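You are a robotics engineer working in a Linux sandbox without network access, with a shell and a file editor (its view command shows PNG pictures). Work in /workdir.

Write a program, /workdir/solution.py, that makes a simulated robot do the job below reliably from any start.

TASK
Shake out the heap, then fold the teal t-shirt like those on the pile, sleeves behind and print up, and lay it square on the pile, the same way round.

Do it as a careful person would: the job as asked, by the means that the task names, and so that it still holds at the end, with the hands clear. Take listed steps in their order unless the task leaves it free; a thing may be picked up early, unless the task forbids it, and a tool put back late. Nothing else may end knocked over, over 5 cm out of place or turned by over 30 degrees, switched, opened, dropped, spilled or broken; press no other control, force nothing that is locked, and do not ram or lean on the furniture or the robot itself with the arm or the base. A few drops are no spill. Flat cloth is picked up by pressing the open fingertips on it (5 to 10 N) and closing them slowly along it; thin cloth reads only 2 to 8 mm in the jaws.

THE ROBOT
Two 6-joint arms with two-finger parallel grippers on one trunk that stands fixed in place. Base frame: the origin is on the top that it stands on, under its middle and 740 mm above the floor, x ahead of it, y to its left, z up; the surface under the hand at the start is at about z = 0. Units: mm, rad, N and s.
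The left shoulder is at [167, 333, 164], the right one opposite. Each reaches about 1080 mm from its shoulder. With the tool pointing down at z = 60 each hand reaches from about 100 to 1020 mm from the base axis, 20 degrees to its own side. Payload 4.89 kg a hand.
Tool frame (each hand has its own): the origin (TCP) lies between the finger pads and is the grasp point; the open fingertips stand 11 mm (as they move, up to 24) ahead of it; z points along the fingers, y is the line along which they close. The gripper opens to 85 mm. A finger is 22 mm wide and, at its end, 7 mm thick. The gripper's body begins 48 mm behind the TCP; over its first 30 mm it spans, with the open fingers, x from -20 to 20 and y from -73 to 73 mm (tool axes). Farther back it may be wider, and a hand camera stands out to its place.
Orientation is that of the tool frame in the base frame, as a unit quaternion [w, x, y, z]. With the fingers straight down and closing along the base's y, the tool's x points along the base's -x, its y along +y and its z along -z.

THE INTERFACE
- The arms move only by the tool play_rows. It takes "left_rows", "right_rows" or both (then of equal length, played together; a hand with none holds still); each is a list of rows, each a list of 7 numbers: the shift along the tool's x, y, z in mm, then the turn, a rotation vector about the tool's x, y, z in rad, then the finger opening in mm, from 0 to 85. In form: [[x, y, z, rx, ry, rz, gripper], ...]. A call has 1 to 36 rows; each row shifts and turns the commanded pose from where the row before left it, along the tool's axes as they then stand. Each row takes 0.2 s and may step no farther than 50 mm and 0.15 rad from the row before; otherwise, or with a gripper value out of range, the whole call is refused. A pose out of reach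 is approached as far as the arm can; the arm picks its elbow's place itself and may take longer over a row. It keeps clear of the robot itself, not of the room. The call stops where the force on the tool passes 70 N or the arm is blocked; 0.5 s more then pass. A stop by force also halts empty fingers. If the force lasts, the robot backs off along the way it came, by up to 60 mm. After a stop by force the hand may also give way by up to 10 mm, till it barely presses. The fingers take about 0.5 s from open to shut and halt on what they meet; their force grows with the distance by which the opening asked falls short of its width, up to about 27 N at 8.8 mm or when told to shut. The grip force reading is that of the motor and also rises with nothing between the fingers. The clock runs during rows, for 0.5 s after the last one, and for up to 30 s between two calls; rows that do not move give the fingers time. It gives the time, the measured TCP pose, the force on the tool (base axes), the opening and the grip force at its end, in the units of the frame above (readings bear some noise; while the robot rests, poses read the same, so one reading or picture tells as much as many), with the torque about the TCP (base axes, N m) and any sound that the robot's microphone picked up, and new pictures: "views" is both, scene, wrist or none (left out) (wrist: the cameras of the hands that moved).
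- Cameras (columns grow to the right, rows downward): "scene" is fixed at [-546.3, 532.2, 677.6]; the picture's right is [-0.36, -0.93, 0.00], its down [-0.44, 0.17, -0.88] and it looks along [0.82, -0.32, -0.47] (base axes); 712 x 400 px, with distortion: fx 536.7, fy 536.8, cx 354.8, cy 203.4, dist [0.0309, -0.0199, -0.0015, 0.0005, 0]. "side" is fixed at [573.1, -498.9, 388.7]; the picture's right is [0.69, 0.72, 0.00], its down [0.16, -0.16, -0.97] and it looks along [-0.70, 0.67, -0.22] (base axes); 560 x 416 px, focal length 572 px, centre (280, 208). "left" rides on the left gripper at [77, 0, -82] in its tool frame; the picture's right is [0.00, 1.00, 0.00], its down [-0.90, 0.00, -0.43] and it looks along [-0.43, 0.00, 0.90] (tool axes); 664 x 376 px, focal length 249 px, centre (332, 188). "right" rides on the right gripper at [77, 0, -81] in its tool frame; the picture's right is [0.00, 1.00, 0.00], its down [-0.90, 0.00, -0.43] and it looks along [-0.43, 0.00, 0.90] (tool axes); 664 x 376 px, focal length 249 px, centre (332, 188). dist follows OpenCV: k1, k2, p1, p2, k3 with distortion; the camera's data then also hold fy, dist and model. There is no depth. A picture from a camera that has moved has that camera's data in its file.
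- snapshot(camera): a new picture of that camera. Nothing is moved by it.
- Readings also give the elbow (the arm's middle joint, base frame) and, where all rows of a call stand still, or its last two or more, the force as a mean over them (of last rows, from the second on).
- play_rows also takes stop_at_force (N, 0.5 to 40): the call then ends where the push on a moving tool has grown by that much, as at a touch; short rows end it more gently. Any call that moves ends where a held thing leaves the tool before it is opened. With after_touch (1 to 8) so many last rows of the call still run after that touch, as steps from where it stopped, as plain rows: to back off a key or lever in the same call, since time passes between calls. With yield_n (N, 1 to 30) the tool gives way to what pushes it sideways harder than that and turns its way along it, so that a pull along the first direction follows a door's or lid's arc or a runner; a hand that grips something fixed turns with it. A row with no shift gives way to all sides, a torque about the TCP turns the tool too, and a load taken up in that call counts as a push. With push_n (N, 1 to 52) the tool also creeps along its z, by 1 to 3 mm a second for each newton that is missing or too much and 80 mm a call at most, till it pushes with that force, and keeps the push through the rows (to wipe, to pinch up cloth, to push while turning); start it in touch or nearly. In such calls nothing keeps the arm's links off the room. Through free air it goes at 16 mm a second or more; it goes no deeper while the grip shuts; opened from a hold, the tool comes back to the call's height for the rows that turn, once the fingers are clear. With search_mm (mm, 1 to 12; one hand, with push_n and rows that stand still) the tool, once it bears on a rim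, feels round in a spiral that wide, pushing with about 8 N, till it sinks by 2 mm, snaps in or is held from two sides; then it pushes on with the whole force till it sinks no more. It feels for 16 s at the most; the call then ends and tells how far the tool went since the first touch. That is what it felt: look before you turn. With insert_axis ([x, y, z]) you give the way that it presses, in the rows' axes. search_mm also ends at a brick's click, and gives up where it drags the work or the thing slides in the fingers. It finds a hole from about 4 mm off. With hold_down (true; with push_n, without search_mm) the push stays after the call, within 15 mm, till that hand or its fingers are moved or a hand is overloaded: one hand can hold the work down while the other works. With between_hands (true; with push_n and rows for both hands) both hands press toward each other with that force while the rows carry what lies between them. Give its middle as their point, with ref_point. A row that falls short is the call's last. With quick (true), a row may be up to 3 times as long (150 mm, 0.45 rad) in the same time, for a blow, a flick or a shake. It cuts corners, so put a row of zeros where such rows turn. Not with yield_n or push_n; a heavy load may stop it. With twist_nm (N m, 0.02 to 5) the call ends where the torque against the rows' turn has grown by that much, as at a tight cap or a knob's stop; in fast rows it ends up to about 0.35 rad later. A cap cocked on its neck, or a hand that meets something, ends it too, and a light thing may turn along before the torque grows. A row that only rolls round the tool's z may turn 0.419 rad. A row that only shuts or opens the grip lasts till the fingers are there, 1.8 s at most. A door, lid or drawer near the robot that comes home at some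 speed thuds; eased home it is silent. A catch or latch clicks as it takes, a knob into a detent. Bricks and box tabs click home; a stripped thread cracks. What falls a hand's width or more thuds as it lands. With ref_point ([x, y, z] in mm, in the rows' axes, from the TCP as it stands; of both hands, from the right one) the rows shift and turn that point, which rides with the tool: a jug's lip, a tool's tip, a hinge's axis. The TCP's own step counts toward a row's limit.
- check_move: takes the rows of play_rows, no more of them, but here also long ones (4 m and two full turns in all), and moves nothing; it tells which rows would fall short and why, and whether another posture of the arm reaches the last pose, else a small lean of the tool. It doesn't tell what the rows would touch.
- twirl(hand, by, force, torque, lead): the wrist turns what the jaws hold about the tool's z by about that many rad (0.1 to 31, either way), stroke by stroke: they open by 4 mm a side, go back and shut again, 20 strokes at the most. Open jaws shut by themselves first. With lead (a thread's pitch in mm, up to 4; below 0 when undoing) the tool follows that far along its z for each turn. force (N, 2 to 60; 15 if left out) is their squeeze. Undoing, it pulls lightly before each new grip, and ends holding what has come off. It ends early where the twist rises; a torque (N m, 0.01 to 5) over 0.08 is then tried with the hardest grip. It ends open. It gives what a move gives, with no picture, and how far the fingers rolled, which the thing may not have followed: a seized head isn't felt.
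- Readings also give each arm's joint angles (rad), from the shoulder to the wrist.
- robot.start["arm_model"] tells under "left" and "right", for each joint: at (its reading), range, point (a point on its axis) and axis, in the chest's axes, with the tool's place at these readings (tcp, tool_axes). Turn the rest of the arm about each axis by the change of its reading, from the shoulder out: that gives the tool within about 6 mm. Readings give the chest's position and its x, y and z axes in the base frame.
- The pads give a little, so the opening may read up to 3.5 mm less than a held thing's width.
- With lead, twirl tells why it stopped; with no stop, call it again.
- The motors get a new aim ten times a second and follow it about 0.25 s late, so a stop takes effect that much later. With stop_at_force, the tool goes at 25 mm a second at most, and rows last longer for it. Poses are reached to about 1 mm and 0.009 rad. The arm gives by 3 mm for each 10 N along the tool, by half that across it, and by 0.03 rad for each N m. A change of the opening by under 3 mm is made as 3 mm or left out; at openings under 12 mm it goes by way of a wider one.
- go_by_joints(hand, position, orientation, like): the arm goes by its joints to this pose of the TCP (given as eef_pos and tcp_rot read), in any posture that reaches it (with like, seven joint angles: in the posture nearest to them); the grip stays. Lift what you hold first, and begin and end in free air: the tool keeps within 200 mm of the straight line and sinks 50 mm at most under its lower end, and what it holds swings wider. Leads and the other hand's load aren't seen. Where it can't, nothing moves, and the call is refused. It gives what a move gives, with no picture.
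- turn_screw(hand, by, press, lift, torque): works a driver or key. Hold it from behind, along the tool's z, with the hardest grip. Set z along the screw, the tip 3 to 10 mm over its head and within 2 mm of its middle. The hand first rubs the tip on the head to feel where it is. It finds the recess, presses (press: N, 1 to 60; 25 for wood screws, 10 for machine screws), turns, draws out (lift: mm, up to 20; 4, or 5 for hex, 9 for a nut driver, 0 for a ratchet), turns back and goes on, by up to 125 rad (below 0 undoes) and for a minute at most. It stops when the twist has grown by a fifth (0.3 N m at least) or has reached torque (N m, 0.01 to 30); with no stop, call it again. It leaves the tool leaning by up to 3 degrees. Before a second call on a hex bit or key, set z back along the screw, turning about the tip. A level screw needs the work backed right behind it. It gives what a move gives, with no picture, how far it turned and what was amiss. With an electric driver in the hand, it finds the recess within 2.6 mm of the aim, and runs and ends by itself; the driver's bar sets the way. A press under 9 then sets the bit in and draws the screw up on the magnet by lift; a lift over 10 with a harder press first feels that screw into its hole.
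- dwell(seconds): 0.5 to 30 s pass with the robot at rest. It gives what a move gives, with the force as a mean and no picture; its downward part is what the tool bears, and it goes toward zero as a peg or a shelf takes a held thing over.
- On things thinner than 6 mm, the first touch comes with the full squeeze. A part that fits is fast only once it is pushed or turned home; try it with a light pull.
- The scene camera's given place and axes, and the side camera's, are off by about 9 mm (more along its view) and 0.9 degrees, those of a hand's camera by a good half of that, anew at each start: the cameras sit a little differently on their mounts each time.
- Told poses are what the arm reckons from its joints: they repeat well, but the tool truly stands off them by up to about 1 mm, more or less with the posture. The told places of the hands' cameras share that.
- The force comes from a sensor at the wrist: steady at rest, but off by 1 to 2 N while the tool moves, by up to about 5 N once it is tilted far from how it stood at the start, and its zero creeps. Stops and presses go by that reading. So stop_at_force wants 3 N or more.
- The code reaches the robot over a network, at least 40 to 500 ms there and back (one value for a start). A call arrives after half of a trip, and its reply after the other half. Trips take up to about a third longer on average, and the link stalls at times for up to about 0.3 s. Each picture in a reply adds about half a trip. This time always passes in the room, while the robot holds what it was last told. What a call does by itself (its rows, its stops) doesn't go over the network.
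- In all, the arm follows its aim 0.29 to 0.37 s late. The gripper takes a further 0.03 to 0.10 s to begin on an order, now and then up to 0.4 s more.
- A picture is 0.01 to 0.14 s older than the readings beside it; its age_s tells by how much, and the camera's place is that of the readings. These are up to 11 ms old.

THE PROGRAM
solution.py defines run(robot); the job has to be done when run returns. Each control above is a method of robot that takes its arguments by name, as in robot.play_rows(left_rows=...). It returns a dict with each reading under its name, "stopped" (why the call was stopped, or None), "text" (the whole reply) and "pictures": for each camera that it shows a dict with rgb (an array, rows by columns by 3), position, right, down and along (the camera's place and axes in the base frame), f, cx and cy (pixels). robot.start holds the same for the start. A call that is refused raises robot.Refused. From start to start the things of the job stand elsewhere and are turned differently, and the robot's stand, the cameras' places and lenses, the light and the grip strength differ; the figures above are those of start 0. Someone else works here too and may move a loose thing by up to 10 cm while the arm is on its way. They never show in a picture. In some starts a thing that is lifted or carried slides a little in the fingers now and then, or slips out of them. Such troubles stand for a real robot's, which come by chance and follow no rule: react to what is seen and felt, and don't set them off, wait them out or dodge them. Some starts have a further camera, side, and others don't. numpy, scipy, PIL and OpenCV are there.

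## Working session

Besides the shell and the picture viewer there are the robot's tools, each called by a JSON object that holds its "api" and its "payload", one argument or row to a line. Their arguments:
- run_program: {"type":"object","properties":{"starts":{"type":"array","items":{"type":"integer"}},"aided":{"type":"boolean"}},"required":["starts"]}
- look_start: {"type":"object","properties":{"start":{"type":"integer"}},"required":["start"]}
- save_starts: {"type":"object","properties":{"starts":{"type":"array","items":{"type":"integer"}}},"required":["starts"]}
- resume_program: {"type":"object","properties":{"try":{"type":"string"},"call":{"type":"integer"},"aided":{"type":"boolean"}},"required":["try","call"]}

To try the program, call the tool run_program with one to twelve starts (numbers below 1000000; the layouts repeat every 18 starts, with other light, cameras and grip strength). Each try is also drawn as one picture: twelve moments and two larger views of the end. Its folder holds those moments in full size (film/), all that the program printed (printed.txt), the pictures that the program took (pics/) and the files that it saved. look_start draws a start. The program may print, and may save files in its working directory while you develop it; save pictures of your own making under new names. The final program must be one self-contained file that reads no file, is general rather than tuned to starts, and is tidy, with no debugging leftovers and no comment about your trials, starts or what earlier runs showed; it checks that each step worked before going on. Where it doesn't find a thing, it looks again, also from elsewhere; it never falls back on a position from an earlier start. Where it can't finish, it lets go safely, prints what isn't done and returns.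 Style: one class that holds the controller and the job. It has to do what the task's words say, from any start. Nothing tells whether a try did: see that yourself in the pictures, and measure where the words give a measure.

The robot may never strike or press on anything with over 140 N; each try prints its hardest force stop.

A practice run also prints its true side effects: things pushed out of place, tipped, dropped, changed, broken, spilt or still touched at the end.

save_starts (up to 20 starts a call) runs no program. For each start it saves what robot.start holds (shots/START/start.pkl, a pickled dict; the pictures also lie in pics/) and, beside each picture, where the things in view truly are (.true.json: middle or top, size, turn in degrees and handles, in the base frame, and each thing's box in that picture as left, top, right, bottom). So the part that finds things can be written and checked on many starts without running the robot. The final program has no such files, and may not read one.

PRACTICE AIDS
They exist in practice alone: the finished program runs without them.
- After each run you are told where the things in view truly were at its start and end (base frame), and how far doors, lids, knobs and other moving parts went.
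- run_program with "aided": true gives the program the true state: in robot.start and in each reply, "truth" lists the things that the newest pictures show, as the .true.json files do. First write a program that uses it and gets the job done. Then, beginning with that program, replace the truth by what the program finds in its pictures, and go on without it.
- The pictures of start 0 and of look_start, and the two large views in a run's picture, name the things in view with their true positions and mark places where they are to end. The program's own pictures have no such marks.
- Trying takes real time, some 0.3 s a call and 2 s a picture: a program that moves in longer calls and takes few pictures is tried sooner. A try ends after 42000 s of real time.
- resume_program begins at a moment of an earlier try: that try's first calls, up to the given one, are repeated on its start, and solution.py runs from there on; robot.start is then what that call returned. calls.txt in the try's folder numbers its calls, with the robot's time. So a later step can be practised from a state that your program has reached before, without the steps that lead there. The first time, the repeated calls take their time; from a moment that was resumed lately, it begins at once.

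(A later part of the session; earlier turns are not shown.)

View /workdir/tmp/m.png

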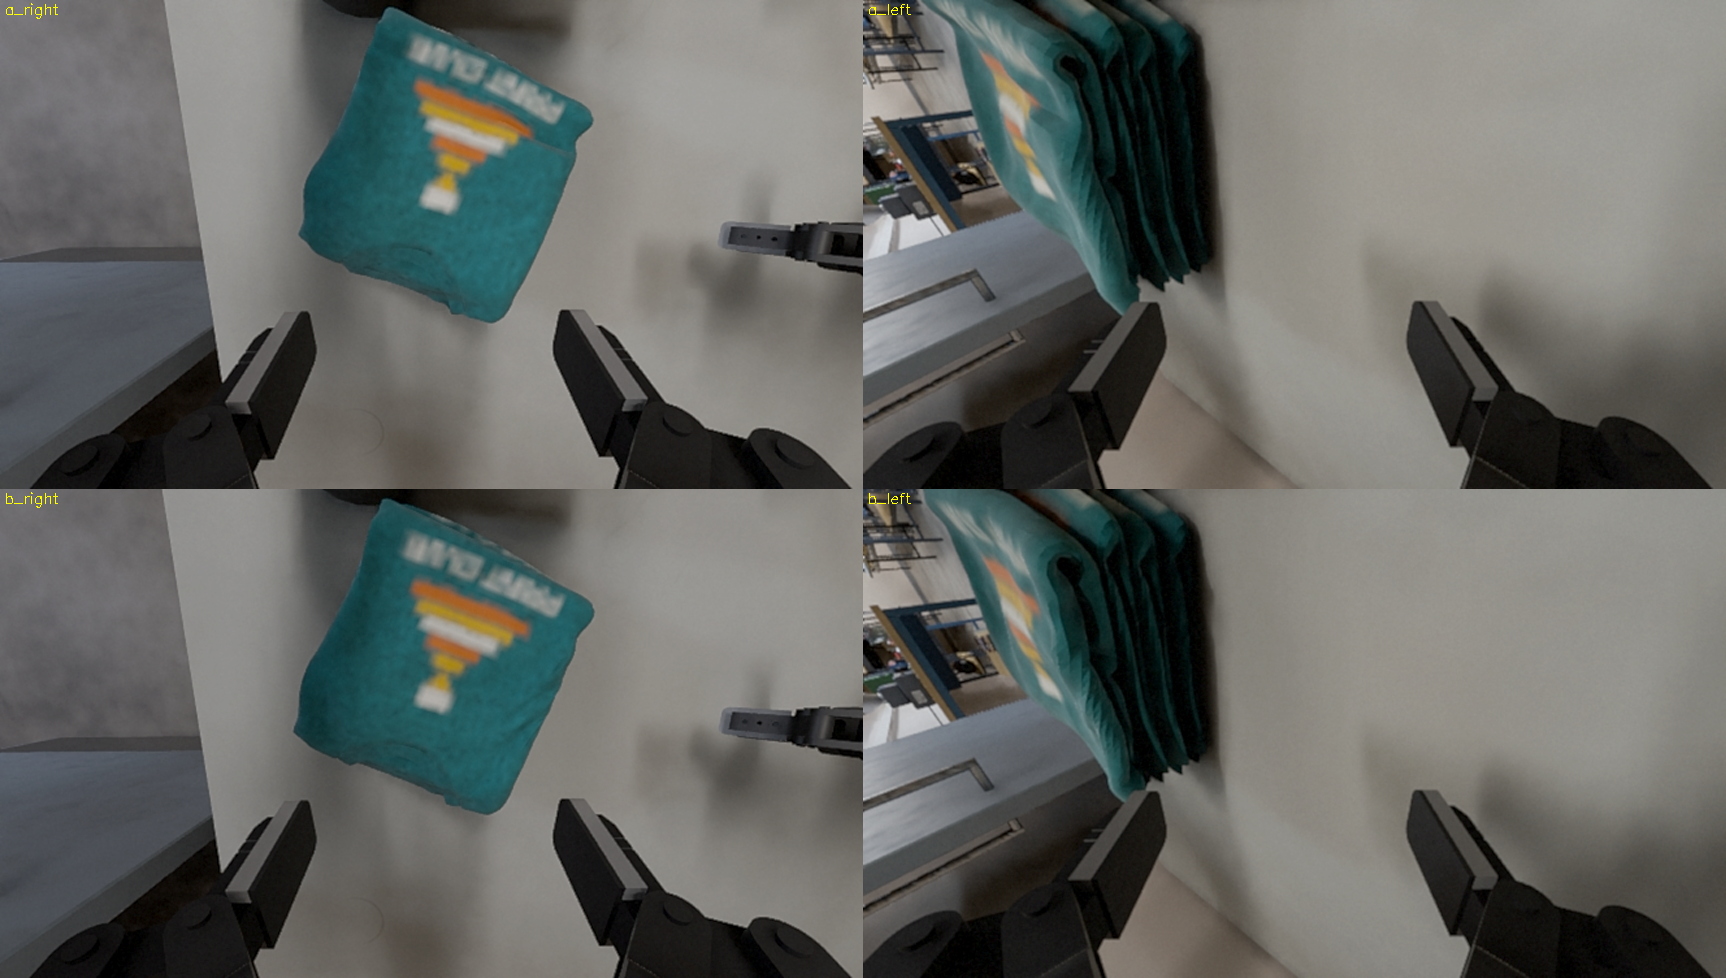

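```bash
cd /workdir && sed -n 1,520p solution.py
```

```text
"""Shakes out a heaped t-shirt, folds it and lays it on the pile of folded ones.

A hand's pose is [x, y, z, yaw, lean x, lean y, opening]: the place of the shut fingertips (mm), the turn
about the vertical and the way the fingers point off straight down (degrees), and the finger opening (mm).
Pictures are spread over a grid on the table, on which all things are found.
"""
import itertools
from contextlib import suppress
from functools import partial
from types import SimpleNamespace

import cv2
import numpy as np
from scipy.optimize import least_squares
from scipy.spatial.transform import Rotation

HANDS = ("left", "right")
SIDE = {"left": 1.0, "right": -1.0}
X, Y, Z, YAW, LEAN_X, LEAN_Y, GRIP = range(7)
LEAN, TURNS = slice(LEAN_X, GRIP), slice(YAW, GRIP)
PATIENCE = 2400.0  # seconds after which no new try at spreading the shirt is begun
TIP = 24.0  # from the tool's origin to the shut fingertips (mm)
BERTH = np.array([-5] * 13 + [0] * 10 + [42] * 7 + [0] * 3)  # extra room that each sphere round an arm wants from the other arm
CELL = 2.0
GRID_X, GRID_Y = np.meshgrid(np.arange(0, 860, CELL), np.arange(-640, 780, CELL), indexing="ij")
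# Half of the flat shirt's outline: distance down from the top of the neck, and sideways from the middle (mm).
OUTLINE = np.array([(16, 0), (11, 35), (0, 55), (43, 153), (116, 274), (208, 222), (199, 178), (270, 177), (484, 173), (484, 0)], float)
NAPE, NECK, SHOULDER, CUFF, WAIST, HEM, HEM_MIDDLE = 0, 2, 3, 4, 7, 8, 9
LENGTH, WIDTH, LAYER = OUTLINE[HEM, 0], 2 * OUTLINE[HEM, 1], 1.3
CUFF_SPAN = 512.0  # hands that can stretch the shirt this far hold it by both cuffs
PRINT_DEPTH = 171.0  # from the top of the neck to the middle of the print's warm colours


def unit(v):
    v = np.asarray(v, float)
    return v / max(np.linalg.norm(v), 1e-9)


def across(v):
    return np.array([-v[1], v[0]])


def heading(degrees):
    return np.array([np.cos(np.radians(degrees)), np.sin(np.radians(degrees))])


def bearing(v):
    return np.degrees(np.arctan2(v[1], v[0]))


def wrap(angle, near=0.0, period=360.0):
    return (angle - near + period / 2) % period - period / 2 + near


def apart(a, b):
    return np.linalg.norm(np.asarray(a)[..., :2] - np.asarray(b)[..., :2], axis=-1)


class Trouble(Exception):
    """A step did not come out as planned."""


# An outline that makes no sense shows as one of the last two.
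MISHAPS = (Trouble, ValueError, IndexError)


class ShirtFolder:
    def __init__(self, robot):
        self.robot = robot
        self.state = robot.start
        self.base = {h: np.array(robot.start["arm_model"][h]["point"][0][:2], float) for h in HANDS}
        self.grip = {h: min(85.0, self.width(h)) for h in HANDS}
        self.random = np.random.default_rng(0)
        self.mount = {}
        self.wall, self.shelf = 700.0, 690.0
        self.clutter = np.zeros(GRID_X.shape, bool)
        self.free = np.full(GRID_X.shape, 999.0)
        self.clutter_top = 62.0
        self.pile = None
        self.middle = 60.0
        self.site = None
        self.tried_sites = []
        self.gripping = []
        self.held = []
        self.history = []
        self.span = 0.0

    # ------------------------------------------------------------------ the arms' model

    @staticmethod
    def rotations(poses):
        poses = np.atleast_2d(poses)
        zero = np.zeros(len(poses))
        lean = Rotation.from_rotvec(np.radians(np.column_stack([poses[:, LEAN_Y], -poses[:, LEAN_X], zero])))
        spin = Rotation.from_rotvec(np.radians(np.column_stack([zero, zero, poses[:, YAW]])))
        return (lean * spin).as_matrix() @ np.diag([-1.0, 1.0, -1.0])

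    @staticmethod
    def retreat(opening):
        """How far the open fingertips stand behind the shut ones."""
        return 57.0 * (1 - np.sqrt(1 - (max(opening / 2 - 5, 0) / 57.0) ** 2))

    def width(self, hand):
        return self.state[hand + "_grip_width"]

    def force(self, hand):
        return np.array(self.state[hand + "_ft_force"], float)

    def pose(self, hand):
        w, x, y, z = self.state[hand + "_tcp_rot"]
        rot = Rotation.from_quat([x, y, z, w]).as_matrix()
        tip = np.array(self.state[hand + "_eef_pos"], float) + TIP * rot[:, 2]
        lean = unit(rot[:2, 2]) * np.degrees(np.arccos(np.clip(-rot[2, 2], -1, 1)))
        upright = Rotation.from_rotvec(np.radians([-lean[1], lean[0], 0])).as_matrix() @ rot
        joints = np.degrees(self.state[hand + "_joint angles"])
        yaw = wrap(bearing(-upright[:2, 0]), SIDE[hand] * (joints[-1] - joints[0]))
        return np.array([*tip, yaw, *lean, self.grip[hand]])

    def poses(self):
        return {h: self.pose(h) for h in HANDS}

    def skeleton(self, hand, poses):
        """Spheres that wrap the arm at these poses, and how far each pose is from a limit or a thing (mm)."""
        poses = np.atleast_2d(poses)
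        side, up = SIDE[hand], np.array([0.0, 0.0, 1.0])
        tx, ty, tz = np.moveaxis(self.rotations(poses), 2, 0)
        tip = poses[:, :3]
        wrist = tip - (242 + TIP) * tz
        foot = np.array([*self.base[hand], 164.0])
        offset = wrist - foot
        rho = np.hypot(offset[:, 0], offset[:, 1])
        pan = np.arctan2(offset[:, 1], offset[:, 0]) + side * np.arcsin(np.minimum(134 / rho, 1))
        out = np.column_stack([np.cos(pan), np.sin(pan), 0 * pan])
        inward = side * np.cross(out, up)
        link = side * np.cross(inward, tz)
        link /= np.linalg.norm(link, axis=1, keepdims=True)
        knuckle = wrist - 100 * link
        r, h = ((knuckle - foot) * out).sum(1), knuckle[:, 2] - foot[2]
        span = np.hypot(r, h)
        rise = np.arctan2(r, h) - np.arccos(np.clip((425 ** 2 + span ** 2 - 392 ** 2) / (850 * span), -1, 1))
        elbow = foot + 425 * (np.sin(rise)[:, None] * out + np.cos(rise)[:, None] * up)
        cuff, shoulder = knuckle - 127 * inward, foot + 138 * inward
        roll = wrap(np.degrees(np.arctan2((link * ty).sum(1), -(link * tx).sum(1))), np.degrees(pan) - poses[:, YAW])
        half = poses[:, GRIP, None] / 2
        tool = [(tip - 9 * tz + k * (half + 3) * ty, 13) for k in (-1, 1)]
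        tool += [(tip - 55 * tz + k * (20 + 0.8 * half) * ty, 21) for k in (-1, 1)]
        tool += [(tip - 80 * tz + k * (16 + 0.7 * half) * ty, 30) for k in (-1, 1)]
        tool += [(tip - 112 * tz + 84 * tx, 34), (tip - 135 * tz + 50 * tx, 22)]
        tool += [(tip - d * tz, 44) for d in (135, 180, 225, 275)] + [(wrist - 50 * link, 44)]
        fore = [(knuckle - 10 * link, 46), (knuckle - 65 * inward, 44), (cuff, 48)]
        fore += [(cuff + (elbow - cuff) * t, 42 + 14 * t) for t in (0.17, 0.34, 0.5, 0.67, 0.84, 1.0)]
        upper = [(elbow + 70 * inward, 60), (elbow + 145 * inward, 62)]
        upper += [(shoulder + (elbow - foot) * t, 48) for t in (0.17, 0.34, 0.5, 0.67, 0.84)]
        upper += [(shoulder + 10 * inward, 64), (foot + 70 * inward, 62), (foot + 0 * out, 64), (foot - 110 * up + 0 * out, 76)]
        parts = tool + fore + upper
        centres = np.stack([c for c, _ in parts], 1)
        radii = np.array([r for _, r in parts], float)
        n, m = len(tool), len(tool) + len(fore)
        own = np.minimum(self.gap(centres[:, :n + 1], radii[:n + 1], centres[:, m + 2:], (radii + 0.5 * BERTH)[m + 2:]),
                         self.gap(centres[:, :n - 1], radii[:n - 1], centres[:, n + 3:m], radii[n + 3:m]))
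        own = np.minimum(own, self.gap(centres[:, 6:8], radii[6:8], centres[:, n + 2:n + 3], radii[n + 2:n + 3]))
        post = np.array([[[-0.08 * z, 0.0, z] for z in range(0, 960, 55)]])
        things = np.hypot(self.lookup(self.free, centres[:, :m]).clip(0), np.maximum(centres[:, :m, 2] - self.clutter_top, 0))
        margins = [own - 12, 808 - span, span - 165, rho - 175, 3 * (168 - np.abs(roll)),
                   self.gap(centres[:, :m + 2], radii[:m + 2], post, np.full(post.shape[1], 50.0)) - 10,
                   (things - radii[:m]).min(1), (centres[:, 2:m, 2] - radii[2:m]).min(1),
                   self.wall - 8 - (centres[..., 0] + radii).max(1),
                   self.shelf - 8 - (centres[..., 1] + radii).max(1)]
        return centres, radii + BERTH, np.min(margins, 0)

    @staticmethod
    def gap(a, ra, b, rb):
        distance = np.linalg.norm(a[..., :, None, :] - b[..., None, :, :], axis=-1)
        return (distance - ra[:, None] - rb).min((-1, -2))

    def room(self, poses):
        """The room (mm) of the left arm, of the right arm and between the two, at each pair of poses."""
        (a, ra, ma), (b, rb, mb) = (self.skeleton(h, poses[h]) for h in HANDS)
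        return np.array(np.broadcast_arrays(ma, mb, self.gap(a, ra, b, rb) - 15))

    def clearance(self, tracks):
        """The least room that the arms have along these waypoints, a tight first one left aside."""
        room = self.room(self.sample(tracks, 28.0, 10.0))
        return (room[:, 1:] - np.minimum(room[:, :1], 0)).min()

    def ease(self, tracks, others=None, wanted=11.0):
        """These waypoints with the hands turned and leant just as far as it takes to give the arms room."""
        tracks = {h: np.array(t, float) for h, t in tracks.items()}
        still = {h: (others or self.poses())[h] for h in HANDS if h not in tracks}
        scale = np.array([22.0, 11.0, 11.0])
        best = np.zeros((len(tracks), 3))
        for i in range(len(next(iter(tracks.values())))):
            before = best
            off_base = np.array([[0, *unit(self.base[h] - t[i, :2]) * max(270 - apart(t[i], self.base[h]), 0) / 60] for h, t in tracks.items()])
            for spread in (0.0, 1.6, 1.1, 0.7, 0.45, 0.3, 0.18):
                tries = best + spread * self.random.normal(size=(70 if spread else 3, *best.shape))
                tries[:3] = best, 0.5 * best, off_base
                poses = {h: t[i] + np.pad(tries[:, k] * scale, ((0, 0), (3, 1))) for k, (h, t) in enumerate(tracks.items())}
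                lack = np.maximum(wanted - self.room({**still, **poses}), 0)
                cost = (lack ** 2).sum(0) / 5 + (tries ** 2 + 0.6 * (tries - before) ** 2).sum((1, 2))
                best = tries[cost.argmin()]
                if cost.min() < 1.5:
                    break
            for k, track in enumerate(tracks.values()):
                track[i, TURNS] += best[k] * scale
        return {h: list(t) for h, t in tracks.items()}

    # ------------------------------------------------------------------ motion

    def complete(self, tracks, start=None):
        """Both hands' waypoints from where they stand; a hand with none, or with fewer, holds still."""
        count = max(len(t) for t in tracks.values())
        full = {}
        for hand, pose in (start or self.poses()).items():
            track = [pose, *tracks.get(hand, [])]
            full[hand] = np.array(track + track[-1:] * (count + 1 - len(track)), float)
        return full

    @staticmethod
    def sample(tracks, step, turn):
        change = np.array([np.diff(t, axis=0) for t in tracks.values()])
        spin, tilt = np.abs(change[..., YAW]), np.linalg.norm(change[..., LEAN], axis=2)
        swing = np.sqrt(spin ** 2 + tilt ** 2 + 0.8 * spin * tilt)
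        length = np.linalg.norm(change[..., :3], axis=2) + TIP * np.radians(tilt + 0.6 * spin)
        counts = np.ceil(np.maximum(length / step, swing / turn).max(0) - 1e-6).clip(1).astype(int)
        times = np.concatenate([[0]] + [i + np.arange(1, n + 1) / n for i, n in enumerate(counts)])
        return {h: np.column_stack([np.interp(times, np.arange(len(t)), c) for c in t.T]) for h, t in tracks.items()}

    def rows(self, tracks, step, turn):
        rows = {}
        for hand, poses in self.sample(tracks, step, turn).items():
            rot = self.rotations(poses)
            tcp = poses[:, :3] - TIP * rot[:, :, 2]
            shift = np.einsum("nji,nj->ni", rot[:-1], np.diff(tcp, axis=0))
            twist = Rotation.from_matrix(rot[:-1].transpose(0, 2, 1) @ rot[1:]).as_rotvec()
            rows[hand + "_rows"] = np.column_stack([shift, twist, poses[1:, GRIP].clip(0, 85)]).tolist()
        return rows

    def permitted(self, tracks):
        """Whether the robot itself finds these waypoints in reach."""
        full = self.complete(tracks)
        for step in (80, 120, 200, 400):
            rows = self.rows(full, step, step / 4)
            if len(rows["left_rows"]) <= 36:
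                break
        try:
            reply = self.robot.check_move(**{k: v[:36] for k, v in rows.items()})
        except self.robot.Refused:
            return True
        return not any("fall short" in key for key in reply)

    def narrow(self):
        """Brings the open fingers close together, as the robot checks a move with them as they stand."""
        if max(self.grip.values()) > 30:
            self.play({h: [self.vary(pose, grip=26)] for h, pose in self.poses().items()}, step=40, turn=8, check=False)

    def play(self, tracks, step=110.0, turn=20.0, views="none", check=True, **options):
        """Moves the hands through their waypoints, `step` mm and `turn` degrees a row at most."""
        full = self.complete(tracks)
        if check and self.clearance(full) < -8:
            raise Trouble("no clear way for the arms")
        if step > 48 or turn > 8:
            options["quick"] = True
        rows = self.rows({h: full[h] for h in tracks}, step, turn)
        count = len(next(iter(rows.values())))
        for first in range(0, count, 36):
            part = {k: v[first:first + 36] for k, v in rows.items()}
            self.send(**part, views=views if first + 36 >= count else "none", **options)
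            if self.state["stopped"]:
                break
        if self.state["stopped"] and "stop_at_force" not in options:
            raise Trouble(self.state["stopped"])
        if not options.keys() & {"stop_at_force", "push_n"}:
            if any(np.linalg.norm(self.pose(h)[:3] - full[h][-1, :3]) > 25 for h in tracks):
                raise Trouble("a hand fell short")

    def send(self, **call):
        try:
            self.state = self.robot.play_rows(**call)
        except self.robot.Refused as refusal:
            raise Trouble(f"a move was refused: {refusal}") from None
        self.grip.update({h: call[h + "_rows"][-1][-1] for h in HANDS if h + "_rows" in call})

    @staticmethod
    def vary(pose, shift=(), z=None, grip=None):
        pose = np.array(pose, float)
        pose[:len(shift)] += shift
        if z is not None:
            pose[Z] = z
        if grip is not None:
            pose[GRIP] = grip
        return pose

    def rest(self, hand):
        return np.array([420, 40 + 400 * SIDE[hand], 380, 0, 0, 0, 85.0])

    def route(self, goals, height=150.0, patience=0):
        """A clear way to these poses that crosses the table no lower than `height`, or None."""
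        now = self.poses()
        lift = {h: self.vary(now[h], z=max(now[h][Z], 60)) for h in goals}
        rise = {h: self.vary(now[h], z=max(now[h][Z], height)) for h in goals}
        over = {h: self.vary(goals[h], z=max(goals[h][Z], height)) for h in goals}
        home = {h: np.array([450, 30 + 300 * SIDE[h], 300, -20 * SIDE[h], 0, 0, now[h][GRIP]]) for h in goals}

        def detour(start):
            noise = [60, 60, 60, 25, 12, 12, 0] * self.random.normal(size=(len(goals), 7))
            via = {h: start[h] + (home[h] - start[h]) * self.random.random() + n for h, n in zip(goals, noise)}
            return {h: self.vary(pose, z=max(pose[Z], height)) for h, pose in via.items()}

        def ways():
            for stops in ([rise, over], [rise, home, over], [lift, over], [lift, home, over]):
                for order in [(None,) * 2] + list(itertools.product(goals, repeat=2)):
                    way = [stops[0]]
                    for start, end, first in zip(stops, stops[1:], order):
                        way += [{h: end[h] if first in (None, h) else start[h] for h in goals}, end]
                    yield way + [goals]
            for _ in range(patience):
                yield [lift, detour(rise), detour(over), over, goals]

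        refusals = 0
        for way in ways():
            way = [b for a, b in zip([now] + way, way) if any(np.abs(a[h] - b[h]).max() > 0.5 for h in goals)] or [goals]
            tracks = {h: [stop[h] for stop in way] for h in goals}
            if self.clearance(self.complete(tracks)) >= -3:
                if self.permitted(tracks):
                    return tracks
                refusals += 1
                if refusals > 3 + patience / 20:
                    break
        return None

    def travel(self, goals, views="none"):
        """Takes the hands to these poses and lets them come to rest there."""
        for tries_left in (1, 0):
            way = self.route(goals, 150 if tries_left else 260, patience=600)
            try:
                if way is None:
                    raise Trouble("no clear way for the arms")
                return self.play({h: track + track[-1:] * 2 for h, track in way.items()}, step=130, turn=24, views=views)
            except Trouble:
                if not tries_left:
                    raise

    # ------------------------------------------------------------------ grasping

    @staticmethod
    def corner_spot(corner, depth=16.0, opening=38.0, floor=0.0):
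        """A place to gather a corner: the jaws close across it."""
        return SimpleNamespace(point=corner.point - depth * corner.outward, outward=corner.outward, opening=opening, layers=0, floor=floor)

    @staticmethod
    def edge_spot(edge, outward, layers, depth, beyond=7.0, floor=0.0):
        """A place to take all layers of an edge: one finger pins them `depth` inside it, the other sweeps them in."""
        return SimpleNamespace(point=edge - depth * outward, outward=outward, opening=depth + beyond, layers=layers, floor=floor)

    def closing(self, spot, grasp, opening):
        """The pose at this opening on the way to a grasp, with the fingertips touching."""
        pose = self.vary(grasp, grip=opening)
        sideways = np.radians(np.linalg.norm(grasp[LEAN]))
        pose[Z] = spot.floor + 10 * np.sin(sideways) - self.retreat(opening) * np.cos(sideways)
        if spot.layers:
            gap = max(opening, 2.4 * LAYER * spot.layers - 3)
            tilt = np.arcsin(max(LAYER * spot.layers - 1.5, 0) / (gap + 7))
            pose[:2] += gap / 2 * np.cos(tilt) * spot.outward
            pose[Z] += LAYER * spot.layers - gap / 2 * np.sin(tilt)
            pose[LEAN] -= np.degrees(tilt) * spot.outward
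        return pose

    def grasp_options(self, hand, spot):
        """Postures in which this hand can pinch at the spot, the spheres round the arm in each, and their cost."""
        poses, cost = [], []
        pan = bearing(spot.point - self.base[hand]) + 15 * SIDE[hand]
        swings, leans = ((0, 12, -12), (0, 6, -6, 13, -13, 22, -22)) if spot.layers else ((0, 22, -22), (0, 12, -12, 24, -24, 36, -36))
        for flip, swing, lean in itertools.product((0, 180), swings, leans):
            yaw = wrap(bearing(spot.outward) + 90 * bool(spot.layers) + flip + swing, pan)
            poses.append([*(spot.point + 8 * np.sign(lean) * heading(yaw)), 0, yaw, *(lean * heading(yaw)), 0])
            cost.append((abs(lean) + abs(swing) * 1.2) * (2 if spot.layers else 1) + abs(yaw - pan) / 12)
        starts = np.array([self.closing(spot, np.array(pose), spot.opening) for pose in poses])
        centres, radii, margin = self.skeleton(hand, starts)
        keep = (margin > 0) & (self.skeleton(hand, starts + [0, 0, 60, 0, 0, 0, 0])[2] > 0)
        return np.array(poses)[keep], centres[keep], radii, (np.array(cost) - np.minimum(margin, 24) / 3)[keep]

    def plan_grasp(self, spots, sequel):
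        """Picks hands and postures for pinching at the spots so that the moves after it are possible too.

        sequel(shut, spot_of) gives those moves' waypoints from the poses of the shut hands, or None.
        """
        choices = []
        for order in itertools.permutations(HANDS, len(spots)):
            options = [self.grasp_options(h, spot) for h, spot in zip(order, spots)]
            if any(len(option[0]) == 0 for option in options):
                continue
            reach = sum(apart(spot.point, self.base[h]) for h, spot in zip(order, spots)) / 15
            if len(order) == 1:
                choices += [(cost + reach, order, [pose]) for pose, cost in zip(options[0][0], options[0][3])]
                continue
            (pa, a, ra, ca), (pb, b, rb, cb) = options
            room = self.gap(a[:, None], ra, b[None], rb) - 12
            choices += [(ca[i] + cb[j] + reach - min(room[i, j], 30) / 3, order, [pa[i], pb[j]]) for i, j in np.argwhere(room > 0)]
        if choices:
            self.narrow()
        tried = []
        cramped = any(self.lookup(self.free, spot.point) < 45 and spot.floor < 30 for spot in spots)
        rise = self.clutter_top + 18 if cramped else 22
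        for _, order, poses in sorted(choices, key=lambda choice: choice[0]):
            yaws = np.array([pose[YAW] for pose in poses])
            if sum(order == o and np.abs(yaws - y).max() < 90 for o, y in tried) >= 2:
                continue
            tried.append((order, yaws))
            grasps, spot_of = dict(zip(order, poses)), dict(zip(order, spots))
            after = sequel({h: self.closing(spot_of[h], grasps[h], 0) for h in order}, spot_of)
            touch = {h: self.closing(spot_of[h], grasps[h], spot_of[h].opening) for h in order}
            hover = {h: self.vary(touch[h], (0, 0, rise)) if h in touch else self.rest(h) for h in HANDS}
            after = after and self.ease(after, hover)
            way = after and self.clearance(self.complete(after, hover)) > -3 and self.route(hover, patience=40)
            if way and self.permitted({h: way[h] + ([touch[h], *after[h]] if h in touch else []) for h in HANDS}):
                return SimpleNamespace(grasps=grasps, spot_of=spot_of, way=way, tracks=after)
        return None

    def touch_down(self, goals, force):
        """Lowers the hands towards these poses, each till it presses with this force."""
        high = list(goals)
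        for _ in range(2):
            self.play({h: [goals[h]] for h in high}, step=5.5, turn=8, check=False, stop_at_force=force)
            high = [h for h in goals if self.pose(h)[Z] > goals[h][Z] + 4 and self.force(h)[Z] < force / 3]
            if not high:
                break

    def pinch(self, plan, press=7.0):
        """Sets the open fingertips down on the planned spots and closes them along the cloth."""
        self.play(plan.way, step=130, turn=24)
        strokes = {h: np.array([self.closing(spot, plan.grasps[h], spot.opening * part) for part in (1, 1, 0.8, 0.6, 0.4, 0.2, 0, 0)])
                   for h, spot in plan.spot_of.items()}
        self.touch_down({h: self.vary(stroke[0], (0, 0, -1)) for h, stroke in strokes.items()}, 6)
        for hand, stroke in strokes.items():
            above = self.pose(hand)[Z] - stroke[0, Z]
            if above > 22:
                raise Trouble("something lies under the fingers")
            stroke[:, Z] += above
            stroke[::2, :2] += 1.3 * heading(stroke[0, YAW])
        self.play({h: list(stroke) for h, stroke in strokes.items()}, step=40, turn=8, check=False, push_n=press)
        self.gripping = [h for h, spot in plan.spot_of.items() if spot.layers != 1]
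        self.check_hold()

    def check_hold(self):
        """Makes sure that what was last pinched is still there; a single layer is too thin to be felt."""
        if any(self.width(h) < 0.8 for h in self.gripping):
            raise Trouble("the fingers hold no cloth")

    def release(self, wipes, gap=26.0):
        """Opens the fingers, draws each hand off along its wipe, which smooths the pinched bit, and lifts it.

        Where there is no room for the wipe, it is left out or goes the other way.
        """
        choices = [{}, {}, {}]
        for (tracks, share), (hand, wipe) in itertools.product(zip(choices, (1, 0, -1)), wipes.items()):
            now = self.vary(self.pose(hand), grip=self.width(hand) + gap)
            rise = gap / 2 * abs(np.radians(now[LEAN]) @ across(heading(now[YAW])))
            tracks[hand] = [self.vary(now, (*wipe * share * part, rise + z)) for part, z in ((0.3, 0), (0.6, 1), (0.8, 3), (1, 12), (1, 45))]
        choices.insert(1, self.ease(choices[0], wanted=2))
        self.play(max(choices, key=lambda tracks: min(self.clearance(self.complete(tracks)), -3)), step=45, turn=8, check=False)

    def trail(self, hand, yaw):
        """Waypoints that raise what one hand holds and draw it out across the middle of the table."""
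        side = SIDE[hand]
        return [[430, self.middle - 130 * side, 570, yaw, 20, -20 * side, 0], [470, self.middle - 230 * side, 540, yaw, 20, -25 * side, 0],
                [520, self.middle + 150 * side, 70, yaw, 0, 0, 0], [530, self.middle + 200 * side, 22, yaw, 0, 0, 0]]

    def set_down(self):
        """Brings cloth that hangs from the hands down onto the middle of the table."""
        now = self.poses()
        holding = [h for h in HANDS if self.grip[h] < 10 and self.width(h) > 0.8 and now[h][Z] > 140]
        choices = [{h: [self.vary(now[h], z=110)] for h in holding}] * bool(holding)
        if len(holding) == 1:
            choices.insert(0, {h: self.trail(h, now[h][YAW]) if h in holding else [self.rest(h)] * 4 for h in HANDS})
        for tracks in map(self.ease, choices):
            if self.clearance(self.complete(tracks)) > -5 and self.permitted(tracks):
                return self.play(tracks, step=70)

    def let_go(self):
        """Lowers whatever is held, opens the hands and lifts them clear."""
        with suppress(Trouble):
            self.set_down()
        shut = {h: [self.vary(pose, (0, 0, z), grip=grip) for z, grip in ((8, 0), (11, 40), (14, 40))]
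                for h, pose in self.poses().items() if pose[GRIP] < 10}
        if shut:
            with suppress(Trouble):
                self.play(shut, step=40, turn=8, check=False)
        with suppress(Trouble):
            back = {h: self.rotations(pose)[0, :, Z] * min(pose[Z] - 160, 0) for h, pose in self.poses().items()}
            self.play(self.ease({h: [self.vary(self.pose(h), back[h])] for h in HANDS}), step=45, turn=8, check=False)

    # ------------------------------------------------------------------ cameras

    def picture(self, hand):
        """The hand camera's newest picture, with its place corrected for the way it sits on its mount."""
        raw = self.state["pictures"][hand]
        axes = np.column_stack([raw["right"], raw["down"], raw["along"]])
        return SimpleNamespace(hand=hand, rgb=raw["rgb"], f=raw["f"], centre=np.array([raw["cx"], raw["cy"]]),
                               place=np.array(raw["position"], float) + axes @ self.mount[hand][:3],
                               axes=axes @ Rotation.from_rotvec(self.mount[hand][3:]).as_matrix(),
                               shoulders=[self.skeleton(h, pose)[0][0, [-4, -2]] for h, pose in self.poses().items()])

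    def photograph(self, goals):
        """Moves the open hands to these poses, or as near as there is room, and takes their pictures."""
        goals = self.ease({h: [[*goals[h], 85.0] if h in goals else self.rest(h)] for h in HANDS})
        self.travel({h: goals[h][0] for h in HANDS}, views="wrist")
        for hand in HANDS:
            if hand not in self.state["pictures"]:
                self.state["pictures"][hand] = self.robot.snapshot(camera=hand)["pictures"][hand]
        return {h: self.picture(h) for h in HANDS}

    @staticmethod
    def past_fingers(u, v):
        """Whether these directions of a hand camera pass its open fingers."""
        return (v < 0.12) | ((np.abs(u) < 0.26) & (v < 0.6)) | (v < 0.12 + 0.6 * (np.abs(u) - 0.64))

    def features(self, picture):
        grey = cv2.cvtColor(picture.rgb, cv2.COLOR_RGB2GRAY).astype(np.float32)
        grey = (255 * np.sqrt(grey / np.percentile(grey, 97)).clip(0, 1)).astype(np.uint8)
```

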